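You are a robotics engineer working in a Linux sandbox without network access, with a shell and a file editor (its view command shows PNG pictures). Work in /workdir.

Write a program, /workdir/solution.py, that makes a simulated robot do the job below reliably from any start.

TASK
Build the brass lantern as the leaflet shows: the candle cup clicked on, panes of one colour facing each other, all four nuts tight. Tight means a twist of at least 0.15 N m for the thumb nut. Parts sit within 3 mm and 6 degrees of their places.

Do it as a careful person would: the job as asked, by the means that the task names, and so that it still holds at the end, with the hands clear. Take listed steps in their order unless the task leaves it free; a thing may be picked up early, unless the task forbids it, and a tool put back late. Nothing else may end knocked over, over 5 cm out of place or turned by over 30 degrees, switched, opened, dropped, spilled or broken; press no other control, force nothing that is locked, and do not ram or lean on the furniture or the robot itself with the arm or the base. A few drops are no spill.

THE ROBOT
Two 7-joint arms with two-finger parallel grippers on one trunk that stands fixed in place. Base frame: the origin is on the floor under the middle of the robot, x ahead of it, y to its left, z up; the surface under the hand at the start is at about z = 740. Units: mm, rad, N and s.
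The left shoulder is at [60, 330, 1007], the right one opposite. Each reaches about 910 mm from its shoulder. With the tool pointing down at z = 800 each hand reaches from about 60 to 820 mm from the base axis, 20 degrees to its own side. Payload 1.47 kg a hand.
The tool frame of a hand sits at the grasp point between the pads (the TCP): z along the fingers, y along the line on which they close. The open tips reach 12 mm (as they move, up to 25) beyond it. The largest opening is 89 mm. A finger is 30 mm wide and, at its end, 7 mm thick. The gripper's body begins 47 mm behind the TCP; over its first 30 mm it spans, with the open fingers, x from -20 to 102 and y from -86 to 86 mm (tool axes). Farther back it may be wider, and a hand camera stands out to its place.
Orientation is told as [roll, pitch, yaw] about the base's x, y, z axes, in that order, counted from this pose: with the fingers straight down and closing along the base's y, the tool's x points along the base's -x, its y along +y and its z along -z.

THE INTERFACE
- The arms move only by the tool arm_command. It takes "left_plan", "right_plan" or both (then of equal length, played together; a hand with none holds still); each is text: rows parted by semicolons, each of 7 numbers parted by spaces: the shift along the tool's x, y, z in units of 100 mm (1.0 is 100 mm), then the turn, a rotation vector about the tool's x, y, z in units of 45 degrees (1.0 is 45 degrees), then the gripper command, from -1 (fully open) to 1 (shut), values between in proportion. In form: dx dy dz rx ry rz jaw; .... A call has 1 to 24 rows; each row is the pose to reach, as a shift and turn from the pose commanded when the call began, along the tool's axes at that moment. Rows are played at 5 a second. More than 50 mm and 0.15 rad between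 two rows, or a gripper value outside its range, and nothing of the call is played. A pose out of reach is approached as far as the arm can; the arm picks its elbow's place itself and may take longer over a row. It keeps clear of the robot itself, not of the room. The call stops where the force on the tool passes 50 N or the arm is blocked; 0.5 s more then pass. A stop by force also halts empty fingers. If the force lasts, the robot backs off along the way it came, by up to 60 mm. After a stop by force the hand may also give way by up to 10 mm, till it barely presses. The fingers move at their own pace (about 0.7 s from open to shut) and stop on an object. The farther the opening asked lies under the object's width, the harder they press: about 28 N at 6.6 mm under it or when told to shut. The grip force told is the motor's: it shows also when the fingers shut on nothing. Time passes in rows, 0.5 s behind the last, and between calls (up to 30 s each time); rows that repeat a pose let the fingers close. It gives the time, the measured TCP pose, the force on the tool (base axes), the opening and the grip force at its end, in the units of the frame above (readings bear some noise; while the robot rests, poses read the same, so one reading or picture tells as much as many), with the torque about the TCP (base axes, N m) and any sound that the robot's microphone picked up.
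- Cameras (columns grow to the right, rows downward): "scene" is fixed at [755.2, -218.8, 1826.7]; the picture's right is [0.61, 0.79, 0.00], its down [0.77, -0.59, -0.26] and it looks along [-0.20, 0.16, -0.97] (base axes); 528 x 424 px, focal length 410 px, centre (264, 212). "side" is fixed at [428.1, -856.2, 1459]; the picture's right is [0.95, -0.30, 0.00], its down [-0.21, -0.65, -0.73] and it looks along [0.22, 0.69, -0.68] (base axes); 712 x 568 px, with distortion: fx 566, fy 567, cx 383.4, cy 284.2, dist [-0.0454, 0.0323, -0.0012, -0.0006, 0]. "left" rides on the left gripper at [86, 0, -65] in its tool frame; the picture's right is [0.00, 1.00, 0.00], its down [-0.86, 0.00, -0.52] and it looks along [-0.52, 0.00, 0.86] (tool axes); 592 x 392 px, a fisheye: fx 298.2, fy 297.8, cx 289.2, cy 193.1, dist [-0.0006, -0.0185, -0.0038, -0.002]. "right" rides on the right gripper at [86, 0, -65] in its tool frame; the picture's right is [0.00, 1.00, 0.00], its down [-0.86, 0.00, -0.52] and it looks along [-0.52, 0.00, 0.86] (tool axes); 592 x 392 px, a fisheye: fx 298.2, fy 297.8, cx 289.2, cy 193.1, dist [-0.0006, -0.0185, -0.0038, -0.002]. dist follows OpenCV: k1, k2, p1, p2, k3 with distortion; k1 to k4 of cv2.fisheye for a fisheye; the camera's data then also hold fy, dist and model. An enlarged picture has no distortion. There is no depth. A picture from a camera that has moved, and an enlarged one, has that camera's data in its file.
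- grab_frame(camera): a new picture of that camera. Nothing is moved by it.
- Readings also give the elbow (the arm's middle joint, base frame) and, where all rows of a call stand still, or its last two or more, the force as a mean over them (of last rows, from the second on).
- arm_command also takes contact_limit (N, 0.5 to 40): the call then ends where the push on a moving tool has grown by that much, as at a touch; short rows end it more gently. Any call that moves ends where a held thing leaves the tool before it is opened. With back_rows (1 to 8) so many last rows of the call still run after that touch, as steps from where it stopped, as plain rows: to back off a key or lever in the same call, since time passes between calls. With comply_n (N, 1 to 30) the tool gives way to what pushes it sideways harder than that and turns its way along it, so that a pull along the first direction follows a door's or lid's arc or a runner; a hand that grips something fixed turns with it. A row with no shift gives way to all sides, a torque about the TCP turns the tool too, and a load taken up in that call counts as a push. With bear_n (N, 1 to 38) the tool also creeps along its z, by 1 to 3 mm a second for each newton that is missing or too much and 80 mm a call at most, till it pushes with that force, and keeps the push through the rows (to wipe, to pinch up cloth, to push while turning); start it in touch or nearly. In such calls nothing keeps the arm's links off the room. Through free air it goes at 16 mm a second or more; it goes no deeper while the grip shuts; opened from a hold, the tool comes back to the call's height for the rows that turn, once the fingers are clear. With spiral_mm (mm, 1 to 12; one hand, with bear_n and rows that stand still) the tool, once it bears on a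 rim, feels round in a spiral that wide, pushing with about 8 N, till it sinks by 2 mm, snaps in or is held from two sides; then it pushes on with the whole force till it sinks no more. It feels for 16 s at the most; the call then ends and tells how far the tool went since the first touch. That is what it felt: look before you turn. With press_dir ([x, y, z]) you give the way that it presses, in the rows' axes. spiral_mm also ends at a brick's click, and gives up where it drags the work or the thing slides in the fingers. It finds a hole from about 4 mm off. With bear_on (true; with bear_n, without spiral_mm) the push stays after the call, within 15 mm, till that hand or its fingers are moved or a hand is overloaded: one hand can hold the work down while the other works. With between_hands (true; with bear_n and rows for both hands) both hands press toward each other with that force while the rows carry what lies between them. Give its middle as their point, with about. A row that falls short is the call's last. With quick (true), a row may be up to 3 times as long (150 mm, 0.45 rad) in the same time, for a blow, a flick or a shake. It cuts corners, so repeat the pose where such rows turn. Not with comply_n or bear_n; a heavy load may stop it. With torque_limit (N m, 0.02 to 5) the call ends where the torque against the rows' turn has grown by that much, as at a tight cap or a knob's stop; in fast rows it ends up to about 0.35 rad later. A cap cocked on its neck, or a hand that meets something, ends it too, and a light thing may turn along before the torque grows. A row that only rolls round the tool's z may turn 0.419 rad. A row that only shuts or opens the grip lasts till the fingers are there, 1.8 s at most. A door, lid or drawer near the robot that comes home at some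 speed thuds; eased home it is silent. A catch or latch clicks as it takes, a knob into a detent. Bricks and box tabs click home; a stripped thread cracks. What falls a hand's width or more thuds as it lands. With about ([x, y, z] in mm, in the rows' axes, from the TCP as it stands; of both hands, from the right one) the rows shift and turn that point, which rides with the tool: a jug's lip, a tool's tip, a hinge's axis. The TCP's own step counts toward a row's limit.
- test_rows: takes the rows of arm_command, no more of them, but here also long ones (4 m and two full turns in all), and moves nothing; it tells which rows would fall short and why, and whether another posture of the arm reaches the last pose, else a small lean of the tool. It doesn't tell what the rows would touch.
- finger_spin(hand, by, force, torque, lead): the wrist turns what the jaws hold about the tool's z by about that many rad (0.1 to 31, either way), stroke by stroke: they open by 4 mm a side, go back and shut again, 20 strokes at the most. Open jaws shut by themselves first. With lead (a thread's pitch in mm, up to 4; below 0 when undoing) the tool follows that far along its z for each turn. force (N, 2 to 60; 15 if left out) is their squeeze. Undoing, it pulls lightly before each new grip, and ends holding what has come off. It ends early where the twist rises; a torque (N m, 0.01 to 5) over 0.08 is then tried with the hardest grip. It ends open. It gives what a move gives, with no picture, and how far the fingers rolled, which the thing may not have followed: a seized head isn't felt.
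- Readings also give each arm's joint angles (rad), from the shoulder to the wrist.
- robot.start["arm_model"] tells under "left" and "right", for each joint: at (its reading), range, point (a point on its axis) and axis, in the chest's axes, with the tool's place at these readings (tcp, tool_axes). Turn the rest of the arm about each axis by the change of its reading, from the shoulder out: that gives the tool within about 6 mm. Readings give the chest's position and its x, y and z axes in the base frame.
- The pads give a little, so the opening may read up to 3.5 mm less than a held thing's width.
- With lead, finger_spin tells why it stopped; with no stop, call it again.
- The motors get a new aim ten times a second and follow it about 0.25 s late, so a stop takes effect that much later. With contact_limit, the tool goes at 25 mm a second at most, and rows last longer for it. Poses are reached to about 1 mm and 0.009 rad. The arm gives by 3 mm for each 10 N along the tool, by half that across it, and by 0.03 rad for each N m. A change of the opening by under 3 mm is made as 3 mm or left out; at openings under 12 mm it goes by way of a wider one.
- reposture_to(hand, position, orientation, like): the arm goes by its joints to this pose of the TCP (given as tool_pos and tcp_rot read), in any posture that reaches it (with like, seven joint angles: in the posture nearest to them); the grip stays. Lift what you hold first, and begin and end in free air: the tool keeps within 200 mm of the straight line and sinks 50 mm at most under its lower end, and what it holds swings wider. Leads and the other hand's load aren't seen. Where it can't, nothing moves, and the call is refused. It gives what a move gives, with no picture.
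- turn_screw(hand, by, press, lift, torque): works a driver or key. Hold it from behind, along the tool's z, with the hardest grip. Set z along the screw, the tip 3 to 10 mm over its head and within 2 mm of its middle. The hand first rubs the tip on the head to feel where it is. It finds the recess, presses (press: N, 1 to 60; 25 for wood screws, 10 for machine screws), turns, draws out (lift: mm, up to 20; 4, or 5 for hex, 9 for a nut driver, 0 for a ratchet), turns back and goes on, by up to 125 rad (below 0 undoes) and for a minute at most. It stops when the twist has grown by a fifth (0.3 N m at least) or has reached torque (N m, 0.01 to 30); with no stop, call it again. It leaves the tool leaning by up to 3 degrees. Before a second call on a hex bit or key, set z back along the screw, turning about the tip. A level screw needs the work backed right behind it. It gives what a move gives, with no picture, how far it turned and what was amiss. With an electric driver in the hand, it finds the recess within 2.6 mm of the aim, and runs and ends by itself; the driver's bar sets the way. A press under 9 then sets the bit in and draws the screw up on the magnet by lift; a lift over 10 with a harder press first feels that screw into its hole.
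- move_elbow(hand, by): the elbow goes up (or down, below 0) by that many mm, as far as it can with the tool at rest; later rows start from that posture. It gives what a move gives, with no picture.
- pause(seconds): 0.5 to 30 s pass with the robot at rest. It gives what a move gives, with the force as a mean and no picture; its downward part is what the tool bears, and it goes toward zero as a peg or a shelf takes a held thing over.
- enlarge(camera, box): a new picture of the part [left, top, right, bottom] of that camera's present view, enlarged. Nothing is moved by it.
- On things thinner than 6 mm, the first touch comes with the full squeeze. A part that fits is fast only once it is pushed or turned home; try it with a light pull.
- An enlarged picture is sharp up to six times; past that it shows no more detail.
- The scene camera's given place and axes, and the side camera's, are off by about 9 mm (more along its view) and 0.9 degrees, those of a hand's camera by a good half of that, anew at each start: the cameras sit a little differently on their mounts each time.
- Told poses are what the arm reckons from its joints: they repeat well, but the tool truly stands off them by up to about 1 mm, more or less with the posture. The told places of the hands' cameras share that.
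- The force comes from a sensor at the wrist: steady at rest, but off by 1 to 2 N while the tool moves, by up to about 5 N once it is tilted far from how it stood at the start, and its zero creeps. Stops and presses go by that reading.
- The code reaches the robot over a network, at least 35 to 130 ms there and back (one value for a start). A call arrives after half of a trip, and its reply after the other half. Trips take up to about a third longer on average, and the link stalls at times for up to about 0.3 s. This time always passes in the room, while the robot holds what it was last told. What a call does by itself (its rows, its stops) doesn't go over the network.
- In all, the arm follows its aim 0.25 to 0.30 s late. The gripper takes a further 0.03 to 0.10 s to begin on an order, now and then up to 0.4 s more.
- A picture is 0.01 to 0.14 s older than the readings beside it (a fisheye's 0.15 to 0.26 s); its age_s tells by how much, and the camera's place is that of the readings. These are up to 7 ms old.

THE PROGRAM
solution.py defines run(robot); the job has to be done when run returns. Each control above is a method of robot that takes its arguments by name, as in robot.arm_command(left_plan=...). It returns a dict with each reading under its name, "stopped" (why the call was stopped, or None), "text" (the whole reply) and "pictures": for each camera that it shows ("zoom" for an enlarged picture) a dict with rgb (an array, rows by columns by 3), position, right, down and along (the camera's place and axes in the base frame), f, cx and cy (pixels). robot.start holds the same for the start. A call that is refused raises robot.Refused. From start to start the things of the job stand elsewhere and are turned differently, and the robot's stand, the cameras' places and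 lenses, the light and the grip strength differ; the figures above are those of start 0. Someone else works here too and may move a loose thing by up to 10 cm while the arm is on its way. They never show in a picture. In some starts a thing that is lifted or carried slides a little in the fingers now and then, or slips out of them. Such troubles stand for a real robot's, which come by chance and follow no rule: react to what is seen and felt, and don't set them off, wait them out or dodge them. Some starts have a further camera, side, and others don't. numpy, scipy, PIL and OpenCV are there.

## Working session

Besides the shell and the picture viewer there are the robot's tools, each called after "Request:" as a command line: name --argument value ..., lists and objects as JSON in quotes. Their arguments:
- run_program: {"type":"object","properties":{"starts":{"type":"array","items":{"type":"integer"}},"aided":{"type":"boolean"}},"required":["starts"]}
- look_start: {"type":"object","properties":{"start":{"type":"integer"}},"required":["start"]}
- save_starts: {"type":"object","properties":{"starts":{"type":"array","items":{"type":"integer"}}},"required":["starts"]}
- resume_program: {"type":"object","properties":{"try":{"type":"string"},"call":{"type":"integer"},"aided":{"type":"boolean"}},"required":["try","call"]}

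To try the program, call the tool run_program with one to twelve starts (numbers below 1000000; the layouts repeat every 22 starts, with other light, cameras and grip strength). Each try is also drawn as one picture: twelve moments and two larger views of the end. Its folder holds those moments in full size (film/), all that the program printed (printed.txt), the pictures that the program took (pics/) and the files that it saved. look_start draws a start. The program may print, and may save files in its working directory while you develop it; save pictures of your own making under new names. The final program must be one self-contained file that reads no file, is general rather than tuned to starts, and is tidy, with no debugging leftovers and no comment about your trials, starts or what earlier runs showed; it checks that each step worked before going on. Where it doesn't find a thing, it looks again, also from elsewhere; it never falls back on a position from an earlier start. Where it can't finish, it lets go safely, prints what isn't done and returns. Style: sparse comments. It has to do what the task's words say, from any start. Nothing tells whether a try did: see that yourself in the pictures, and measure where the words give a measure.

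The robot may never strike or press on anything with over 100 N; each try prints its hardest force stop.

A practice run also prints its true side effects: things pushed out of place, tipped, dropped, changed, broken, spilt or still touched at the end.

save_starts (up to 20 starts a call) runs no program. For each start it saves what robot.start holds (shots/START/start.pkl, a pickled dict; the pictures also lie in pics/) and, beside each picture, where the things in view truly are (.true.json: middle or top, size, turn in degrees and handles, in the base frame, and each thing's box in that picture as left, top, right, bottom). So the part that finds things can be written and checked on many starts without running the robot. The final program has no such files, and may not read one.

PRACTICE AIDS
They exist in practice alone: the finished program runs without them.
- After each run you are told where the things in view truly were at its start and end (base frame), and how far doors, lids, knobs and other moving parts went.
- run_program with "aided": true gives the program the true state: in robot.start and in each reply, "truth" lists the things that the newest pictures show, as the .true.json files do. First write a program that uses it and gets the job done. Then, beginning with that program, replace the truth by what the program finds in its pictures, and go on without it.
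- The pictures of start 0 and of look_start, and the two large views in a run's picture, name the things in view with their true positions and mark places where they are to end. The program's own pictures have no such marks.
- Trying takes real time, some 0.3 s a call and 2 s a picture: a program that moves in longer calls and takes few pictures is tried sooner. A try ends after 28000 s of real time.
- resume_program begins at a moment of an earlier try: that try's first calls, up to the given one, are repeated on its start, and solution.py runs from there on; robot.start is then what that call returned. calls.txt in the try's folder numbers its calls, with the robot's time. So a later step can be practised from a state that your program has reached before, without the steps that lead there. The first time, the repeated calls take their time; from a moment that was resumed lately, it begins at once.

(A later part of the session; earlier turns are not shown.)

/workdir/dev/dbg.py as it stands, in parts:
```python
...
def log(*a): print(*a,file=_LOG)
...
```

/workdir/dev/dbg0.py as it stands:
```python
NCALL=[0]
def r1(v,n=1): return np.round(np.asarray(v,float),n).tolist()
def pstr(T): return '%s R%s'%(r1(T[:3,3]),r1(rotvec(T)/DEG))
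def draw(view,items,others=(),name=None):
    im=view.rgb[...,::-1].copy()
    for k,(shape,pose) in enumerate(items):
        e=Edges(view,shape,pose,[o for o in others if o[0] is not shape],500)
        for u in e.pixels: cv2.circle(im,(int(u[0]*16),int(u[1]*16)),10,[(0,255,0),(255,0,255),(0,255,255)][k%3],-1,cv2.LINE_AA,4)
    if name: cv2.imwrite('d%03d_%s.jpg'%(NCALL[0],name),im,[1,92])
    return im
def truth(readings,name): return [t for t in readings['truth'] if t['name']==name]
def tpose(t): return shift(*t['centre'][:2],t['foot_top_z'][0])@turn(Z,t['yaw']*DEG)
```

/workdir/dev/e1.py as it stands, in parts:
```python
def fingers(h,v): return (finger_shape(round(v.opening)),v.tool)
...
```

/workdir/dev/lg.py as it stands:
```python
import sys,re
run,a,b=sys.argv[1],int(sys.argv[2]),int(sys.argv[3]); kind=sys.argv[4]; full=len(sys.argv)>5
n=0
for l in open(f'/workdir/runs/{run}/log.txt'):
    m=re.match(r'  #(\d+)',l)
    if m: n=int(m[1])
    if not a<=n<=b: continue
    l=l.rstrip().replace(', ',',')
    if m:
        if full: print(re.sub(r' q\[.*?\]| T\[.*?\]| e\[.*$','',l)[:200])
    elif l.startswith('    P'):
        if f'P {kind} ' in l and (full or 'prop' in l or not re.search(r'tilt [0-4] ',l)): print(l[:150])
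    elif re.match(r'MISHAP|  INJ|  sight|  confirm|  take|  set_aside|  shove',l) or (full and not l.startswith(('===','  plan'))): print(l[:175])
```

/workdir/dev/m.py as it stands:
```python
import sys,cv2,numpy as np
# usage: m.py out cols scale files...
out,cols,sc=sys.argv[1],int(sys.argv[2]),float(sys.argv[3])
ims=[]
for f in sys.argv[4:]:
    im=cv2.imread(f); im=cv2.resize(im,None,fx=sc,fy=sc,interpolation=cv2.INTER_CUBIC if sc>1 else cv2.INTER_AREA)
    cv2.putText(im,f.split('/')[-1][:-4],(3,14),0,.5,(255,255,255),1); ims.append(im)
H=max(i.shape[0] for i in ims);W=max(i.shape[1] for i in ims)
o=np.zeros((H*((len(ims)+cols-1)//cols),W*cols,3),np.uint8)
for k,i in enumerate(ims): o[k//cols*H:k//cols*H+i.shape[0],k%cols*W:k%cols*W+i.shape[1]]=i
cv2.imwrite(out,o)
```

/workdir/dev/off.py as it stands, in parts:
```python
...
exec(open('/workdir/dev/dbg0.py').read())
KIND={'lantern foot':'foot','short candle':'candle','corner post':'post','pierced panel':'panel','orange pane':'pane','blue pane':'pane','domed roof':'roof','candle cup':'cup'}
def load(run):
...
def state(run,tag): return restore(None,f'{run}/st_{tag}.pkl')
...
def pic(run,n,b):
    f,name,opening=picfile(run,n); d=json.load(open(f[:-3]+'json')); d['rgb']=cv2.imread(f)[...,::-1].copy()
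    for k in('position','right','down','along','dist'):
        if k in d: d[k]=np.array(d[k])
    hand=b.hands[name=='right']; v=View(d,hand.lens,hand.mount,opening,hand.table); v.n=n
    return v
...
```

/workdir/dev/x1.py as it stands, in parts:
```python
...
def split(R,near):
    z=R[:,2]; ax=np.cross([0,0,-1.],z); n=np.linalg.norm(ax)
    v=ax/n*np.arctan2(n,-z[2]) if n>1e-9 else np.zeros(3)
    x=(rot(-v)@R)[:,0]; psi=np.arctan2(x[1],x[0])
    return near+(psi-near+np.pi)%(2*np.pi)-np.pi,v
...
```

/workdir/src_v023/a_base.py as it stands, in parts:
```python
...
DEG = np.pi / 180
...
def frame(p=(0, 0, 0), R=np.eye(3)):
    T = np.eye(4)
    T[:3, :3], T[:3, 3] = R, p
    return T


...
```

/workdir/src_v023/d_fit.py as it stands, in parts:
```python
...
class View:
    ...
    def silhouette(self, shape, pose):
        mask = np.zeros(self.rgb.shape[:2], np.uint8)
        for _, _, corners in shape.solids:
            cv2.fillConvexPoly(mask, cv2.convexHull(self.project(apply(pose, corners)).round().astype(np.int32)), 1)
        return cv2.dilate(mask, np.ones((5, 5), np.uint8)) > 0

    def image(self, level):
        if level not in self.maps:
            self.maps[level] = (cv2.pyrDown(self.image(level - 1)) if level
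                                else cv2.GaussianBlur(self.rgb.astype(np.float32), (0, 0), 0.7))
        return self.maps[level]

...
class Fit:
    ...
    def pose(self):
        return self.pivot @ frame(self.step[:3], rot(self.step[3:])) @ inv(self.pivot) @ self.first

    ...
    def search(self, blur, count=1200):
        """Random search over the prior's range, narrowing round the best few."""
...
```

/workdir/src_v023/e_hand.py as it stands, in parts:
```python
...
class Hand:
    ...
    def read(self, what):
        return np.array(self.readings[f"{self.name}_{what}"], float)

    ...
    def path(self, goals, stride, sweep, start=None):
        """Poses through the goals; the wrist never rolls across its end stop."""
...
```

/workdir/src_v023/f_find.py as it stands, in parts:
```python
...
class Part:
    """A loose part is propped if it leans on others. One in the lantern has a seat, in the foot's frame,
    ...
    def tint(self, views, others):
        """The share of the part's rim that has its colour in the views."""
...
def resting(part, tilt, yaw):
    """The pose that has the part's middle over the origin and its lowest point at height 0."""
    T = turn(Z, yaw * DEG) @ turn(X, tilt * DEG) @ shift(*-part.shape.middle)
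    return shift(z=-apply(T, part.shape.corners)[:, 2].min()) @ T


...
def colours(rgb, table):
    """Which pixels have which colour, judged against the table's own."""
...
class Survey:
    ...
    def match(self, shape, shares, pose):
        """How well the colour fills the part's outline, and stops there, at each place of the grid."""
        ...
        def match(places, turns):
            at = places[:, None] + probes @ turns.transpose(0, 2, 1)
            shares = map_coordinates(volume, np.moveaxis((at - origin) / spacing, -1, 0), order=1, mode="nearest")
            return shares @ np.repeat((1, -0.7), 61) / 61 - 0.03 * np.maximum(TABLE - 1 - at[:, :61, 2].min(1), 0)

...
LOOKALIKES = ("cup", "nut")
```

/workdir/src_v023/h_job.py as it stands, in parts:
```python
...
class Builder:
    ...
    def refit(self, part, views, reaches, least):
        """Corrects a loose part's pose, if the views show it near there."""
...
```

```bash
cd /workdir; cat dev/t42.py; ls runs/023_start73/d0*_inspect.jpg | head -8; grep -h '  inspect' runs/023_start*/log.txt | grep -v 'truth d\[[0-9-]*[0-9][0-9]\.' | cut -c1-200 | head -60
```

```text
exec(open('/workdir/dev/off.py').read())
import re
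def tint(part,views,others):
    out=[]
    for v in views:
        e=Edges(v,part.shape,part.pose,[(p.shape,p.pose) for p in others])
        if len(e.index)<6: continue
        px=v.project(e.points+2.5*unit(part.middle-e.points))
        out.append(colours(lookup(v.image(0),px[None])[0],v.table)[part.colour].mean())
    return np.round(out,2)
for run in ('022_start45','022_start53'):
    L=open(f'/workdir/runs/{run}/log.txt').read().split('\n'); ns=[int(l.split()[0]) for l in open(f'/workdir/runs/{run}/views.txt')]
    b=state(run,'m78' if run.endswith('53') else sorted([f.split('st_')[-1][:-4] for f in glob.glob(f'/workdir/runs/{run}/st_m*.pkl')],key=lambda s:int(s[1:]))[0])
    b.parts=[p for p in b.parts if p.kind not in LOOKALIKES]
    n=0;seen=0
    for l in L:
        m=re.match(r'  #(\d+)',l)
        if m: n=int(m[1])
        if l.startswith('  inspect'):
            mid=np.array(eval(l[10:l.index(']')+1])); k=ns.index(n+1); vs=[pic(run,x,b) for x in ns[k-2:k+1]]
            if "'cup'" in l or "'nut'" in l:
                res=[]
                for kind in LOOKALIKES:
                    p=Part(kind,'brass'); p.pose=frame(mid)@resting(p,0,0); p.pose=frame(mid-p.middle)@p.pose
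                    b.refit(p,vs,(2.5,1.5,1,0.6),0)
                    each=[p.fit([v],b.parts,(0.7,0.7,0.7,1,1,1)).refine((1,0.6,0.4)).score for v in vs]
                    res.append('%s %.2f each %s tint %s'%(kind,p.score,np.round(each,2),tint(p,vs,b.parts)))
                print(run[-2:],n,mid,' | '.join(res),flush=True)
            elif seen<3 or n in range(455,480):
                seen+=1
                for s in sorted(b.slots,key=lambda s:norm(s[:3,3]-mid))[:2]:
                    p=Part('panel','brass',s); keep=b.parts; b.parts=[q for q in keep if norm(q.middle-p.middle)>10]
                    b.refit(p,vs,(2.5,1.5,1,0.6),0); each=[p.fit([v],b.parts,(0.7,0.7,0.7,1,1,1)).refine((1,0.6,0.4)).score for v in vs]
                    print(run[-2:],n,'slot',r1(p.middle),'%.2f'%p.score,np.round(each,2),tint(p,vs,b.parts)); b.parts=keep
runs/023_start73/d038_inspect.jpg
runs/023_start73/d045_inspect.jpg
runs/023_start73/d052_inspect.jpg
runs/023_start73/d059_inspect.jpg
runs/023_start73/d066_inspect.jpg
runs/023_start73/d073_inspect.jpg
  inspect [530.0, -258.0, 764.0] [('cup', '', 0.85, 0.53, 't0'), ('nut', '', 0.78, 0.43, 't14')] truth d[-0.5, -0.3, 2.2] yaw -16.0 tilt 0 z[749.0, 776.0]
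  inspect [623.0, -551.0, 754.0] [('nut', '', 0.75, 0.57, 't90')] 
  inspect [797.0, -394.0, 754.0] [('nut', '', 0.7, 0.57, 't90')] 
  inspect [548.0, -536.0, 754.0] [('nut', '', 0.67, 0.55, 't90')] 
  inspect [634.0, -332.0, 763.0] [('nut', '', 0.65, 0.56, 't90')] 
  inspect [530.0, -256.0, 764.0] [('cup', '', 0.81, 0.58, 't0'), ('cup', 'p', 0.76, 0.54, 't0'), ('cup', 'p', 0.76, 0.54, 't0'), ('cup', 'p', 0.76, 0.54, 't0'), ('cup', 'p', 0.76, 0.54, 't0'), ('cup',
  inspect [519.0, 63.0, 749.0] [('panel', '', 0.92, 0.83, 't78'), ('panel', 'p', 0.87, 0.79, 't78'), ('panel', 'p', 0.86, 0.79, 't78'), ('panel', 'p', 0.86, 0.79, 't78'), ('panel', 'p', 0.86, 0.79, 't
  inspect [626.0, 46.0, 747.0] [('panel', '', 0.9, 0.86, 't84'), ('panel', 'p', 0.82, 0.82, 't96'), ('panel', 'p', 0.82, 0.82, 't96'), ('panel', 'p', 0.82, 0.82, 't96'), ('panel', 'p', 0.82, 0.82, 't9
  inspect [626.0, 47.0, 747.0] [('panel', '', 0.91, 0.82, 't84'), ('panel', 'p', 0.84, 0.78, 't96'), ('panel', 'p', 0.84, 0.78, 't84'), ('panel', 'p', 0.84, 0.78, 't84'), ('panel', 'p', 0.84, 0.78, 't
  inspect [626.0, 46.0, 748.0] [('panel', '', 0.93, 0.75, 't84'), ('panel', 'p', 0.85, 0.71, 't96'), ('panel', 'p', 0.85, 0.71, 't84'), ('panel', 'p', 0.85, 0.71, 't96'), ('panel', 'p', 0.85, 0.71, 't
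  inspect [626.0, 46.0, 747.0] [('panel', '', 0.92, 0.74, 't84'), ('panel', 'p', 0.85, 0.7, 't96'), ('panel', 'p', 0.85, 0.7, 't96'), ('panel', 'p', 0.85, 0.7, 't84'), ('panel', 'p', 0.85, 0.7, 't84')
  inspect [626.0, 47.0, 747.0] [('panel', '', 0.92, 0.7, 't84'), ('panel', 'p', 0.86, 0.66, 't84'), ('panel', 'p', 0.86, 0.66, 't84'), ('panel', 'p', 0.85, 0.66, 't84'), ('panel', 'p', 0.85, 0.66, 't8
  inspect [626.0, 47.0, 748.0] [('panel', '', 0.92, 0.62, 't84'), ('panel', 'p', 0.86, 0.58, 't96'), ('panel', 'p', 0.86, 0.58, 't96'), ('panel', 'p', 0.86, 0.58, 't96'), ('panel', 'p', 0.86, 0.58, 't
  inspect [626.0, 46.0, 748.0] [('panel', '', 0.92, 0.6, 't84'), ('panel', 'p', 0.84, 0.56, 't84'), ('panel', 'p', 0.84, 0.56, 't84'), ('panel', 'p', 0.84, 0.56, 't84'), ('panel', 'p', 0.84, 0.56, 't8
  inspect [626.0, 47.0, 748.0] [('panel', '', 0.93, 0.56, 't84'), ('panel', 'p', 0.85, 0.52, 't84'), ('panel', 'p', 0.85, 0.52, 't84'), ('panel', 'p', 0.85, 0.52, 't84'), ('panel', 'p', 0.85, 0.52, 't
  inspect [548.0, 327.0, 785.0] [('pane', '', 0.79, 0.58, 't6'), ('pane', '', 0.68, 0.58, 't6'), ('pane', '', 0.34, -0.01, 't3')] truth d[0.1, 0.1, 0.0] yaw -91.0 tilt 6 z[749.0, 821.0]
  inspect [627.0, 141.0, 752.0] [('panel', '', 0.75, 0.71, 't118'), ('panel', 'p', 0.73, 0.66, 't62'), ('panel', 'p', 0.73, 0.66, 't62'), ('panel', 'p', 0.73, 0.67, 't62'), ('panel', 'p', 0.73, 0.67, 
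  inspect [627.0, 134.0, 748.0] [('panel', '', 0.84, 0.78, 't66'), ('panel', 'p', 0.8, 0.74, 't66'), ('panel', 'p', 0.8, 0.74, 't66'), ('panel', 'p', 0.79, 0.74, 't66'), ('panel', 'p', 0.79, 0.74, 't6
  inspect [747.0, 323.0, 785.0] [('pane', '', 0.75, 0.43, 't4'), ('pane', 'p', 0.71, 0.39, 't4'), ('pane', '', 0.36, 0.0, 't5')] truth d[-0.2, -0.1, 0.2] yaw -91.0 tilt 5 z[749.0, 821.0]
  inspect [619.0, 326.0, 785.0] [('pane', '', 0.75, 0.57, 't4'), ('pane', 'p', 0.65, 0.53, 't4'), ('pane', '', 0.37, 0.0, 't5'), ('pane', 'p', 0.29, -0.04, 't5')] truth d[0.2, -0.3, 0.4] yaw -91.0 til
  inspect [625.0, 125.0, 746.0] [('panel', '', 0.89, 0.86, 't106'), ('panel', 'p', 0.85, 0.83, 't74'), ('panel', 'p', 0.85, 0.83, 't74'), ('panel', 'p', 0.85, 0.83, 't74'), ('panel', 'p', 0.85, 0.83, 
  inspect [625.0, 125.0, 746.0] [('panel', '', 0.91, 0.82, 't106'), ('panel', 'p', 0.87, 0.78, 't74'), ('panel', 'p', 0.87, 0.78, 't74'), ('panel', 'p', 0.87, 0.78, 't106'), ('panel', 'p', 0.86, 0.78,
  inspect [540.0, 337.0, 784.0] [('pane', '', 0.7, 0.0, 't6')] truth d[-7.8, 10.2, -1.3] yaw -91.0 tilt 6 z[749.0, 821.0]
  inspect [626.0, 123.0, 746.0] [('panel', '', 0.93, 0.78, 't104'), ('panel', 'p', 0.88, 0.75, 't76'), ('panel', 'p', 0.88, 0.75, 't76'), ('panel', 'p', 0.88, 0.74, 't76'), ('panel', 'p', 0.88, 0.75, 
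  inspect [539.0, 336.0, 784.0] [('pane', '', 0.55, 0.0, 't4')] truth d[-8.6, 8.7, -1.0] yaw -91.0 tilt 7 z[749.0, 821.0]
  inspect [544.0, -155.0, 766.0] [('cup', '', 0.79, 0.4, 't1'), ('nut', '', 0.75, 0.35, 't12')] truth d[0.0, -0.1, 4.3] yaw 163.0 tilt 0 z[749.0, 776.0]
  inspect [675.0, -496.0, 756.0] [('nut', '', 0.72, 0.51, 't90')] 
  inspect [529.0, -343.0, 765.0] [('nut', '', 0.71, 0.38, 't90')] 
  inspect [568.0, -512.0, 755.0] [('nut', '', 0.69, 0.44, 't90')] 
  inspect [546.0, -265.0, 763.0] [('nut', '', 0.61, 0.31, 't90')] 
  inspect [546.0, -265.0, 765.0] [('nut', '', 0.67, 0.4, 't90'), ('nut', 'p', 0.63, 0.39, 't89'), ('nut', 'p', 0.63, 0.39, 't89'), ('nut', 'p', 0.62, 0.39, 't89'), ('nut', 'p', 0.62, 0.4, 't89')] 
  inspect [658.0, 78.0, 745.0] [('panel', '', 0.85, 0.73, 't89'), ('panel', 'p', 0.75, 0.7, 't89'), ('panel', 'p', 0.75, 0.69, 't89'), ('panel', 'p', 0.75, 0.69, 't89'), ('panel', 'p', 0.75, 0.69, 't8
  inspect [578.0, 237.0, 766.0] [('pane', 'p', 0.91, 0.5, 't90'), ('pane', 'p', 0.91, 0.5, 't90'), ('pane', 'p', 0.91, 0.5, 't90'), ('pane', 'p', 0.9, 0.5, 't90'), ('pane', 'p', 0.9, 0.5, 't90'), ('pa
  inspect [586.0, 230.0, 766.0] [('pane', 'p', 0.95, 0.51, 't90'), ('pane', 'p', 0.95, 0.5, 't91'), ('pane', 'p', 0.95, 0.5, 't91'), ('pane', 'p', 0.95, 0.47, 't90'), ('pane', 'p', 0.95, 0.47, 't90'),
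  inspect [619.0, 223.0, 766.0] [('pane', 'p', 1.13, 0.71, 't70'), ('pane', 'p', 1.13, 0.71, 't70'), ('pane', 'p', 1.13, 0.71, 't70'), ('pane', 'p', 1.13, 0.73, 't70'), ('pane', 'p', 1.13, 0.71, 't70'
  inspect [617.0, 224.0, 766.0] [('pane', 'p', 1.09, 0.67, 't89'), ('pane', 'p', 1.09, 0.67, 't89'), ('pane', 'p', 1.09, 0.67, 't89'), ('pane', 'p', 1.09, 0.67, 't89'), ('pane', 'p', 1.09, 0.66, 't89'
  inspect [748.0, 306.0, 785.0] [('pane', '', 0.77, 0.64, 't0'), ('pane', 'p', 0.73, 0.59, 't0'), ('pane', 'p', 0.73, 0.59, 't0'), ('pane', 'p', 0.72, 0.6, 't0'), ('pane', 'p', 0.71, 0.6, 't0'), ('pan
  inspect [560.0, -130.0, 765.0] [('cup', '', 0.8, 0.47, 't0'), ('nut', '', 0.76, 0.33, 't0')] truth d[0.3, -0.2, 2.9] yaw -90.0 tilt 0 z[749.0, 776.0]
  inspect [566.0, -407.0, 764.0] [('nut', '', 0.74, 0.55, 't90')] 
  inspect [720.0, -309.0, 764.0] [('nut', '', 0.69, 0.5, 't90')] 
  inspect [616.0, -235.0, 764.0] [('nut', '', 0.66, 0.42, 't90')] 
  inspect [605.0, 244.0, 769.0] [('panel', '', 0.55, 0.5, 't2'), ('nut', '', 0.4, 0.13, 't90'), ('nut', '', 0.39, 0.05, 't90')] truth d[0.2, -0.5, 1.5] yaw -94.0 tilt 0 z[749.0, 785.0]
  inspect [866.0, -270.0, 755.0] [('nut', '', 0.53, 0.47, 't90')] 
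  inspect [615.0, 365.0, 785.0] [('pane', '', 0.83, 0.72, 't3'), ('pane', 'p', 0.79, 0.68, 't3'), ('pane', 'p', 0.79, 0.68, 't3'), ('pane', 'p', 0.79, 0.68, 't3'), ('pane', 'p', 0.79, 0.68, 't3'), ('p
  inspect [708.0, 279.0, 786.0] [('pane', '', 0.93, 0.73, 't1'), ('pane', 'p', 0.85, 0.71, 't180'), ('pane', 'p', 0.84, 0.73, 't1'), ('pane', 'p', 0.84, 0.72, 't1'), ('pane', 'p', 0.84, 0.72, 't1'), (
  inspect [588.0, -100.0, 763.0] [('cup', '', 0.83, 0.64, 't0'), ('nut', '', 0.82, 0.46, 't9')] truth d[-0.4, 1.1, 1.1] yaw -10.0 tilt 0 z[749.0, 776.0]
  inspect [683.0, -448.0, 753.0] [('nut', '', 0.79, 0.59, 't90')] 
  inspect [524.0, -246.0, 763.0] [('nut', '', 0.77, 0.53, 't90')] 
  inspect [809.0, -237.0, 754.0] [('nut', '', 0.76, 0.59, 't90')] 
  inspect [553.0, -476.0, 754.0] [('nut', '', 0.66, 0.61, 't90')] 
  inspect [575.0, 232.0, 751.0] [('panel', '', 0.72, 0.68, 't90'), ('panel', 'p', 0.67, 0.64, 't90'), ('panel', 'p', 0.67, 0.64, 't91'), ('panel', 'p', 0.67, 0.64, 't90'), ('panel', 'p', 0.67, 0.64, '
  inspect [737.0, 242.0, 767.0] [('panel', '', 0.65, 0.53, 't0'), ('panel', 'p', 0.59, 0.5, 't0')] truth d[0.3, 0.3, 0.3] yaw -93.0 tilt 0 z[749.0, 785.0]
  inspect [575.0, 194.0, 751.0] [('panel', '', 0.83, 0.76, 't90'), ('panel', 'p', 0.76, 0.73, 't90'), ('panel', 'p', 0.76, 0.72, 't90'), ('panel', 'p', 0.76, 0.72, 't90'), ('panel', 'p', 0.76, 0.72, '
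  inspect [544.0, 329.0, 798.0] [('pane', 'p', 0.71, 0.6, 't180'), ('pane', 'p', 0.71, 0.6, 't180'), ('pane', 'p', 0.71, 0.6, 't180'), ('pane', 'p', 0.71, 0.6, 't180'), ('pane', 'p', 0.7, 0.6, 't180')
  inspect [568.0, -278.0, 764.0] [('cup', '', 0.86, 0.48, 't0'), ('nut', '', 0.83, 0.39, 't3')] truth d[-0.8, 0.3, 1.5] yaw -87.0 tilt 0 z[749.0, 776.0]
  inspect [570.0, -630.0, 753.0] [('nut', '', 0.81, 0.54, 't90')] 
  inspect [593.0, -537.0, 763.0] [('nut', '', 0.81, 0.57, 't90')] 
  inspect [725.0, -383.0, 763.0] [('nut', '', 0.76, 0.43, 't90')] 
  inspect [605.0, -387.0, 763.0] [('nut', '', 0.66, 0.38, 't90')] 
  inspect [510.0, 62.0, 749.0] [('panel', '', 0.9, 0.78, 't69'), ('panel', 'p', 0.85, 0.74, 't69'), ('panel', 'p', 0.85, 0.75, 't111'), ('panel', 'p', 0.85, 0.74, 't69'), ('panel', 'p', 0.85, 0.74, 't
```

```bash
cd /workdir; python3 dev/m.py v/a.png 1 0.8 $(ls runs/023_start73/d0*_inspect.jpg | head -5)
```

```text
(no output)
```

View /workdir/v/a.png

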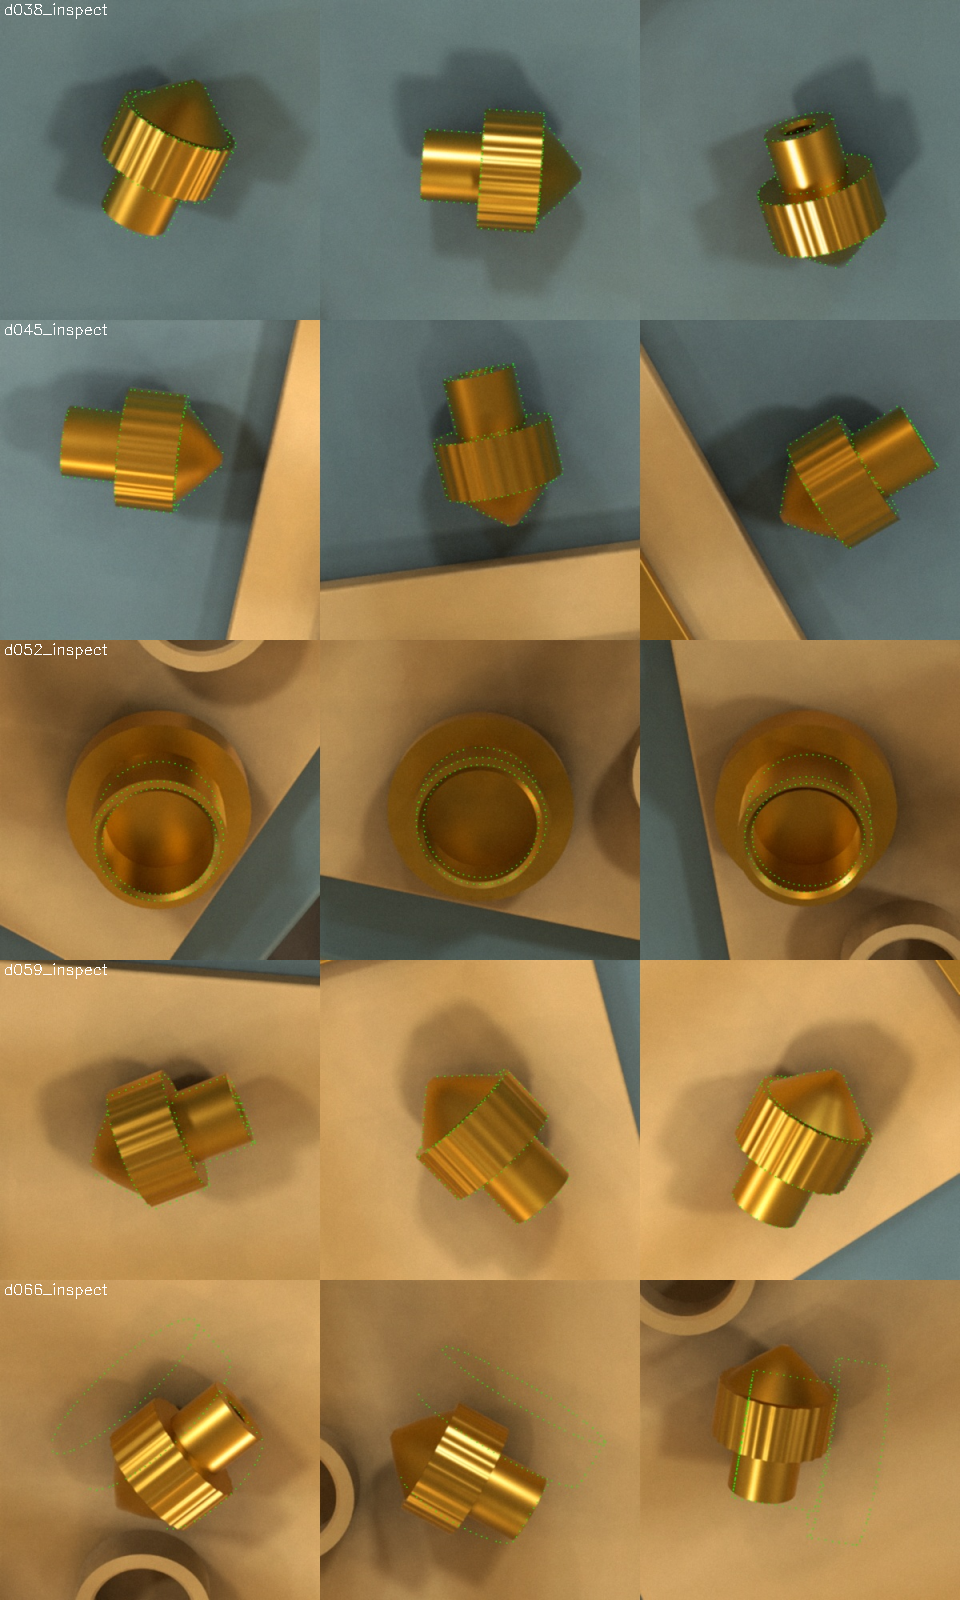

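```bash
cd /workdir; cat > dev/t45.py <<'E'
exec(open('/workdir/dev/off.py').read())
import re
def shares(part,views,others):
    ins,outs=[],[]
    for v in views:
        brass=colours(v.image(0),v.table)[part.colour]
        own=v.silhouette(part.shape,part.pose)
        hid=np.any([v.silhouette(p.shape,p.pose) for p in others if p.colour==part.colour and norm(p.middle-part.middle)<p.shape.radius+60]+[v.silhouette(*v.fingers[0])],0)
        sc=v.focal[0]/norm(v.eye-part.middle)
        d=cv2.distanceTransform((~own).astype(np.uint8),cv2.DIST_L2,5)/sc
        ring=(d>1)&(d<4)&~hid
        ins.append(brass[own&~hid].mean() if (own&~hid).any() else 0); outs.append(brass[ring].mean() if ring.any() else 0)
    return np.mean(ins),np.mean(outs)
out=[]
for run in sys.argv[2:]:
    L=open(f'/workdir/runs/{run}/log.txt').read().split('\n'); ns=[int(l.split()[0]) for l in open(f'/workdir/runs/{run}/views.txt')]
    try: b=state(run,[os.path.basename(f)[3:-4] for f in glob.glob(f'/workdir/runs/{run}/st_*0.pkl') if re.search(r'st_(sec|<la|fet)0',f)][0])
    except Exception as e: print(run,e); continue
    known=[p for p in b.parts if p.kind in LOOKALIKES]
    cup=[t for t in (ST['truth'] or []) if t['name']=='candle cup']
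    b.parts=[p for p in b.parts if p.kind not in LOOKALIKES]
    n=0;cnt=0
    for l in L:
        m=re.match(r'  #(\d+)',l)
        if m: n=int(m[1])
        if l.startswith('STEP') or cnt>=8: break
        if l.startswith('  inspect') and ("'cup'" in l or "'nut'" in l):
            cnt+=1
            mid=np.array(eval(l[10:l.index(']')+1])); k=ns.index(n+1); vs=[pic(run,x,b) for x in ns[k-2:k+1]]
            res=[];rec=[]
            for kind in LOOKALIKES:
                p=Part(kind,'brass'); p.pose=frame(mid)@resting(p,0,0); p.pose=frame(mid-p.middle)@p.pose
                b.refit(p,vs,(2.5,1.5,1,0.6),0); i,o=shares(p,vs,b.parts); t=p.tint(vs,b.parts)
                res.append('%s %.2f t%.2f in %.2f out %.2f tilt %3.0f'%(kind,p.score,t,i,o,np.arccos(np.clip(p.pose[2,2],-1,1))/DEG)); rec.append((p.pose,p.score,t,i,o))
            lab=[q.kind for q in known if norm(q.middle-mid)<12]
            print(run[:3],run[9:],n,mid.astype(int),lab,' | '.join(res),flush=True); out.append((run,ns[k-2:k+1],mid,lab,rec))
pickle.dump(out,open(sys.argv[1],'wb'))
E
R=$(cd runs; ls -d 019_* 020_* 022_* 023_*); A=$(echo "$R" | awk 'NR%2'); B=$(echo "$R" | awk 'NR%2==0')
(timeout 570 python3 dev/t45.py i1.pkl $A > v/a.txt 2>&1 & timeout 570 python3 dev/t45.py i2.pkl $B > v/b.txt 2>&1; wait); cat v/a.txt v/b.txt | wc -l; grep -h "'cup'" v/a.txt v/b.txt | cut -c1-150; echo; grep -h "\[\]" v/a.txt v/b.txt | cut -c1-150
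```

```text
47
023 66 34 [ 530 -258  764] ['cup'] cup 0.53 t0.99 in 0.96 out 0.00 tilt   0 | nut 0.44 t0.99 in 0.98 out 0.70 tilt  18
023 68 36 [ 560 -130  765] ['cup'] cup 0.47 t1.00 in 0.96 out 0.00 tilt   0 | nut 0.35 t0.99 in 0.99 out 0.75 tilt   1
023 70 36 [ 568 -278  764] ['cup'] cup 0.48 t0.99 in 0.97 out 0.00 tilt   0 | nut 0.38 t0.98 in 0.99 out 0.75 tilt   2
023 72 42 [573 -68 766] ['cup'] cup 0.50 t0.97 in 0.93 out 0.00 tilt   0 | nut 0.31 t0.97 in 0.99 out 0.84 tilt   1
023 67 36 [ 544 -155  766] ['cup'] cup 0.40 t0.97 in 0.92 out 0.00 tilt   1 | nut 0.42 t0.98 in 0.99 out 0.68 tilt  17
023 69 36 [ 588 -100  763] ['cup'] cup 0.64 t0.97 in 0.93 out 0.00 tilt   0 | nut 0.44 t0.96 in 0.98 out 0.73 tilt  10
023 71 49 [ 518 -164  764] ['cup'] cup 0.51 t0.98 in 0.93 out 0.00 tilt   0 | nut 0.39 t1.00 in 0.99 out 0.66 tilt  13

023 68 66 [605 244 769] [] cup 0.15 t0.27 in 0.00 out 0.00 tilt  91 | nut 0.00 t0.15 in 0.00 out 0.00 tilt   0
023 73 65 [ 561 -285  768] [] cup 0.19 t0.48 in 0.44 out 0.13 tilt  91 | nut 0.39 t0.94 in 0.89 out 0.00 tilt  90
023 73 72 [ 894 -340  760] [] cup 0.15 t0.81 in 0.86 out 0.58 tilt  90 | nut 0.11 t0.93 in 0.88 out 0.61 tilt  90
023 73 108 [ 544 -277  769] [] cup 0.22 t0.44 in 0.38 out 0.25 tilt  92 | nut 0.39 t0.93 in 0.90 out 0.01 tilt  90
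023 73 115 [ 900 -285  765] [] cup 0.16 t0.89 in 0.90 out 0.65 tilt  89 | nut 0.16 t0.84 in 0.80 out 0.61 tilt  91
```

```bash
cd /workdir; grep -hv "'cup'\]" v/a.txt v/b.txt | grep -v '\[\]' | cut -c1-150; grep -n "def inspect" -A8 src_v022/h_job.py
```

```text
022_start45 list index out of range
023 66 41 [ 623 -551  754] ['nut'] cup 0.18 t0.36 in 0.32 out 0.00 tilt  90 | nut 0.63 t0.55 in 0.54 out 0.00 tilt  90
023 66 48 [ 797 -394  754] ['nut'] cup 0.18 t0.43 in 0.43 out 0.01 tilt  91 | nut 0.57 t0.87 in 0.78 out 0.00 tilt  90
023 66 55 [ 548 -536  754] ['nut'] cup 0.17 t0.35 in 0.41 out 0.04 tilt  86 | nut 0.55 t0.82 in 0.75 out 0.00 tilt  90
023 66 62 [ 634 -332  763] ['nut'] cup 0.15 t0.21 in 0.29 out 0.02 tilt 180 | nut 0.56 t0.83 in 0.61 out 0.00 tilt  90
023 68 43 [ 566 -407  764] ['nut'] cup 0.19 t0.46 in 0.46 out 0.06 tilt  96 | nut 0.55 t0.90 in 0.85 out 0.00 tilt  90
023 68 50 [ 720 -309  764] ['nut'] cup 0.14 t0.50 in 0.52 out 0.01 tilt  90 | nut 0.49 t0.92 in 0.87 out 0.00 tilt  90
023 68 57 [ 616 -235  764] ['nut'] cup 0.12 t0.49 in 0.53 out 0.02 tilt  90 | nut 0.43 t0.99 in 0.94 out 0.00 tilt  90
023 68 73 [ 866 -270  755] ['nut'] cup 0.21 t0.36 in 0.47 out 0.29 tilt  91 | nut 0.47 t0.72 in 0.71 out 0.11 tilt  90
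023 70 43 [ 570 -630  753] ['nut'] cup 0.21 t0.43 in 0.35 out 0.02 tilt  90 | nut 0.54 t0.64 in 0.61 out 0.00 tilt  90
023 70 50 [ 593 -537  763] ['nut'] cup 0.23 t0.51 in 0.52 out 0.03 tilt  89 | nut 0.57 t0.98 in 0.93 out 0.00 tilt  90
023 70 57 [ 725 -383  763] ['nut'] cup 0.15 t0.55 in 0.50 out 0.04 tilt  91 | nut 0.43 t0.96 in 0.90 out 0.00 tilt  90
023 70 64 [ 605 -387  763] ['nut'] cup 0.19 t0.46 in 0.50 out 0.06 tilt  90 | nut 0.38 t0.93 in 0.88 out 0.00 tilt  90
023 72 35 [ 557 -424  755] ['nut'] cup 0.15 t0.37 in 0.41 out 0.01 tilt  91 | nut 0.50 t0.82 in 0.73 out 0.00 tilt  90
023 72 49 [ 782 -226  758] ['nut'] cup 0.14 t0.34 in 0.40 out 0.00 tilt  94 | nut 0.55 t0.79 in 0.68 out 0.00 tilt 100
023 72 56 [ 553 -293  765] ['nut'] cup 0.14 t0.51 in 0.52 out 0.04 tilt  91 | nut 0.43 t1.00 in 0.95 out 0.00 tilt  90
023 72 63 [ 624 -225  765] ['nut'] cup 0.09 t0.63 in 0.51 out 0.07 tilt  90 | nut 0.41 t0.97 in 0.92 out 0.00 tilt  90
022_start53 list index out of range
023 67 43 [ 675 -496  756] ['nut'] cup 0.18 t0.40 in 0.35 out 0.00 tilt  90 | nut 0.51 t0.61 in 0.59 out 0.00 tilt  90
023 67 50 [ 529 -343  765] ['nut'] cup 0.23 t0.43 in 0.41 out 0.19 tilt 103 | nut 0.38 t0.88 in 0.83 out 0.00 tilt  90
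023 67 57 [ 568 -512  755] ['nut'] cup 0.17 t0.37 in 0.41 out 0.01 tilt  90 | nut 0.44 t0.77 in 0.72 out 0.00 tilt  90
023 67 66 [ 546 -265  763] ['nut'] cup 0.23 t0.51 in 0.43 out 0.15 tilt  92 | nut 0.31 t0.91 in 0.84 out 0.02 tilt  90
023 67 102 [ 546 -265  765] ['nut'] cup 0.21 t0.43 in 0.43 out 0.14 tilt  91 | nut 0.40 t0.90 in 0.85 out 0.01 tilt  90
023 69 43 [ 683 -448  753] ['nut'] cup 0.18 t0.41 in 0.35 out 0.01 tilt  90 | nut 0.59 t0.60 in 0.60 out 0.00 tilt  90
023 69 50 [ 524 -246  763] ['nut'] cup 0.20 t0.39 in 0.44 out 0.05 tilt  95 | nut 0.53 t0.89 in 0.82 out 0.00 tilt  90
023 69 57 [ 809 -237  754] ['nut'] cup 0.22 t0.33 in 0.40 out 0.03 tilt  90 | nut 0.59 t0.79 in 0.71 out 0.00 tilt  90
023 69 64 [ 553 -476  754] ['nut'] cup 0.17 t0.39 in 0.35 out 0.02 tilt  90 | nut 0.61 t0.76 in 0.64 out 0.00 tilt  90
023 71 35 [ 566 -395  767] ['nut'] cup 0.14 t0.63 in 0.49 out 0.00 tilt   1 | nut 0.45 t1.00 in 0.96 out 0.00 tilt   0
023 71 42 [ 562 -343  767] ['nut'] cup 0.14 t0.63 in 0.49 out 0.00 tilt   1 | nut 0.44 t1.00 in 0.96 out 0.00 tilt   0
023 71 56 [ 783 -287  754] ['nut'] cup 0.11 t0.38 in 0.41 out 0.04 tilt  83 | nut 0.50 t0.74 in 0.73 out 0.00 tilt  90
023 71 63 [ 548 -521  754] ['nut'] cup 0.14 t0.28 in 0.39 out 0.01 tilt  89 | nut 0.42 t0.78 in 0.70 out 0.00 tilt  90
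023 73 37 [ 598 -528  755] ['nut'] cup 0.16 t0.36 in 0.38 out 0.00 tilt  90 | nut 0.46 t0.65 in 0.62 out 0.00 tilt  90
023 73 44 [ 791 -385  755] ['nut'] cup 0.16 t0.42 in 0.43 out 0.02 tilt  90 | nut 0.47 t0.86 in 0.77 out 0.00 tilt  89
023 73 51 [ 526 -200  765] ['nut'] cup 0.34 t1.00 in 0.96 out 0.00 tilt   1 | nut 0.40 t0.99 in 0.98 out 0.81 tilt   1
023 73 58 [ 577 -442  764] ['nut'] cup 0.24 t0.45 in 0.50 out 0.05 tilt  90 | nut 0.47 t0.98 in 0.91 out 0.00 tilt  90
232:    def inspect(self, rivals):
233-        """The sightings of one place that enlarged pictures bear out; one that has led to a mishap counts for less."""
234-        views = self.look_round(rivals[0].middle, (-70, 0, 70), np.vstack([part.corners for part in rivals]))
235-        for part in rivals:
236-            self.refit(part, views, (2.5, 1.5, 1, 0.6), 0)
237-            part.score -= 0.04 * (part.propped + sum(norm(old.middle - part.middle) < 5 for old in self.refuted))
238-        return [part for part in rivals if part.score > 0.33]
239-
240-    def on_lantern(self, sample, views):
```

```bash
cd /workdir; python3 dev/lg.py 023_start66 300 710 panel | cut -c1-170 | head -120
```

```text
  sight panel [501.4,66.0,744.1] R[68.3,49.8,66.5] scores [0.8] truth d[-0.4,-1.2,-0.4] yaw -103.0 tilt 101 z[739.0,756.0]
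  take -> ('left','[13.9,-18.7,23.3] R[-87.4,25.1,25.1]') 12.4s
  set_aside -> None 25.4s
  sight panel [594.3,449.7,741.7] R[90.6,0.1,0.3] scores [0.86] truth d[-0.6,-0.3,-0.5] yaw -180.0 tilt 90 z[740.0,743.0]
  take -> ('left','[35.4,-17.5,15.8] R[-89.1,16.0,15.7]') 8.4s
  take -> ('right','[-13.0,-0.0,48.6] R[180.0,0.0,0.0]') 0.0s
  confirm panel [0.6] best 0.60 [0.5,-0.5,0.2] R[-0.3,-0.0,-0.0] n [89,177] truth d[-1.1,-1.5,0.4] yaw -131.0 tilt 180 z[764.0,800.0]
MISHAP 355 try 1 the panel had to be pushed free
    P panel brass  [626.3,46.5,747.2] 0.82 tilt 84 truth d[-0.7,-0.5,0.2] yaw -36.0 tilt 96 z[740.0,754.0]
MISHAP 375 try 2 the panel had to be pushed free
    P panel brass  [626.2,46.5,747.5] 0.75 tilt 84 truth d[-0.8,-0.5,0.5] yaw -36.0 tilt 96 z[740.0,754.0]
MISHAP 395 try 3 the panel had to be pushed free
    P panel brass  [626.3,46.5,747.0] 0.74 tilt 84 truth d[-0.7,-0.5,0.0] yaw -36.0 tilt 96 z[740.0,754.0]
MISHAP 415 try 4 the panel had to be pushed free
    P panel brass  [626.2,46.6,747.0] 0.70 tilt 84 truth d[-0.8,-0.4,0.0] yaw -36.0 tilt 96 z[740.0,754.0]
MISHAP 437 try 5 the panel had to be pushed free
    P panel brass  [626.3,46.6,748.3] 0.62 tilt 84 truth d[-0.7,-0.4,1.3] yaw -36.0 tilt 96 z[740.0,754.0]
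MISHAP 459 try 6 the panel had to be pushed free
    P panel brass  [626.3,46.5,747.7] 0.60 tilt 84 truth d[-0.7,-0.5,0.7] yaw -36.0 tilt 96 z[740.0,754.0]
MISHAP 479 try 7 the panel had to be pushed free
    P panel brass  [626.4,46.6,748.0] 0.56 tilt 84 truth d[-0.6,-0.4,1.0] yaw -36.0 tilt 96 z[740.0,754.0]
MISHAP 499 try 8 the right hand was stopped: stopped in row 10 (right hand): the force on the tool passed its limit at 62 N (the readings are from after the stop); the co
MISHAP 502 try 9 the right hand was stopped: stopped in row 5 (right hand): the force on the tool passed its limit at 50 N (the readings are from after the stop); the com
MISHAP 506 try 10 the left hand was stopped: stopped in row 21 (left hand): the force on the tool passed its limit at 55 N (the readings are from after the stop); the com
MISHAP 509 try 11 the left hand was stopped: stopped in row 6 (left hand): the force on the tool passed its limit at 50 N (the readings are from after the stop); the comm
MISHAP 514 try 12 the right hand was stopped: stopped in row 13 (right hand): the force on the tool passed its limit at 61 N (the readings are from after the stop); the c
MISHAP 517 try 13 the right hand was stopped: stopped in row 6 (right hand): the force on the tool passed its limit at 50 N (the readings are from after the stop); the co
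MISHAP 520 try 14 the right hand was stopped: stopped in row 6 (right hand): the force on the tool passed its limit at 50 N (the readings are from after the stop); the co
MISHAP 526 try 15 the panel had to be pushed free
    P panel brass  [627.0,141.1,751.6] 0.71 tilt 118 truth d[-0.0,0.1,0.6] yaw 0.0 tilt 118 z[740.0,761.0]
MISHAP 564 try 16 the panel had to be pushed free
    P panel brass  [626.9,134.5,748.2] 0.78 tilt 66 truth d[-0.1,-0.5,0.2] yaw -1.0 tilt 113 z[739.0,757.0]
MISHAP 606 try 17 the panel had to be pushed free
    P panel brass  [625.0,125.3,746.4] 0.86 tilt 106 truth d[-0.0,0.3,0.4] yaw -4.0 tilt 106 z[739.0,753.0]
  sight panel [626.2,142.6,750.9] R[105.6,-2.1,-4.6] scores [0.84] truth d[-0.2,0.3,0.1] yaw -4.0 tilt 106 z[739.0,753.0]
MISHAP 640 try 18 the fingers missed the panel
    P panel brass  [625.2,125.3,746.4] 0.82 tilt 106 truth d[-0.8,-0.7,0.4] yaw -4.0 tilt 106 z[739.0,753.0]
  sight panel [628.0,142.4,751.3] R[105.7,-3.5,-3.9] scores [0.86] truth d[0.6,-0.9,0.5] yaw -4.0 tilt 106 z[739.0,753.0]
MISHAP 674 try 19 the fingers missed the panel
    P panel brass  [625.6,123.5,745.8] 0.78 tilt 104 truth d[-0.4,-0.5,-0.2] yaw -3.0 tilt 104 z[739.0,752.0]
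  sight panel [626.6,140.7,750.1] R[104.0,-0.9,-4.1] scores [0.85] truth d[-0.4,-0.8,-0.2] yaw -3.0 tilt 104 z[739.0,752.0]
```

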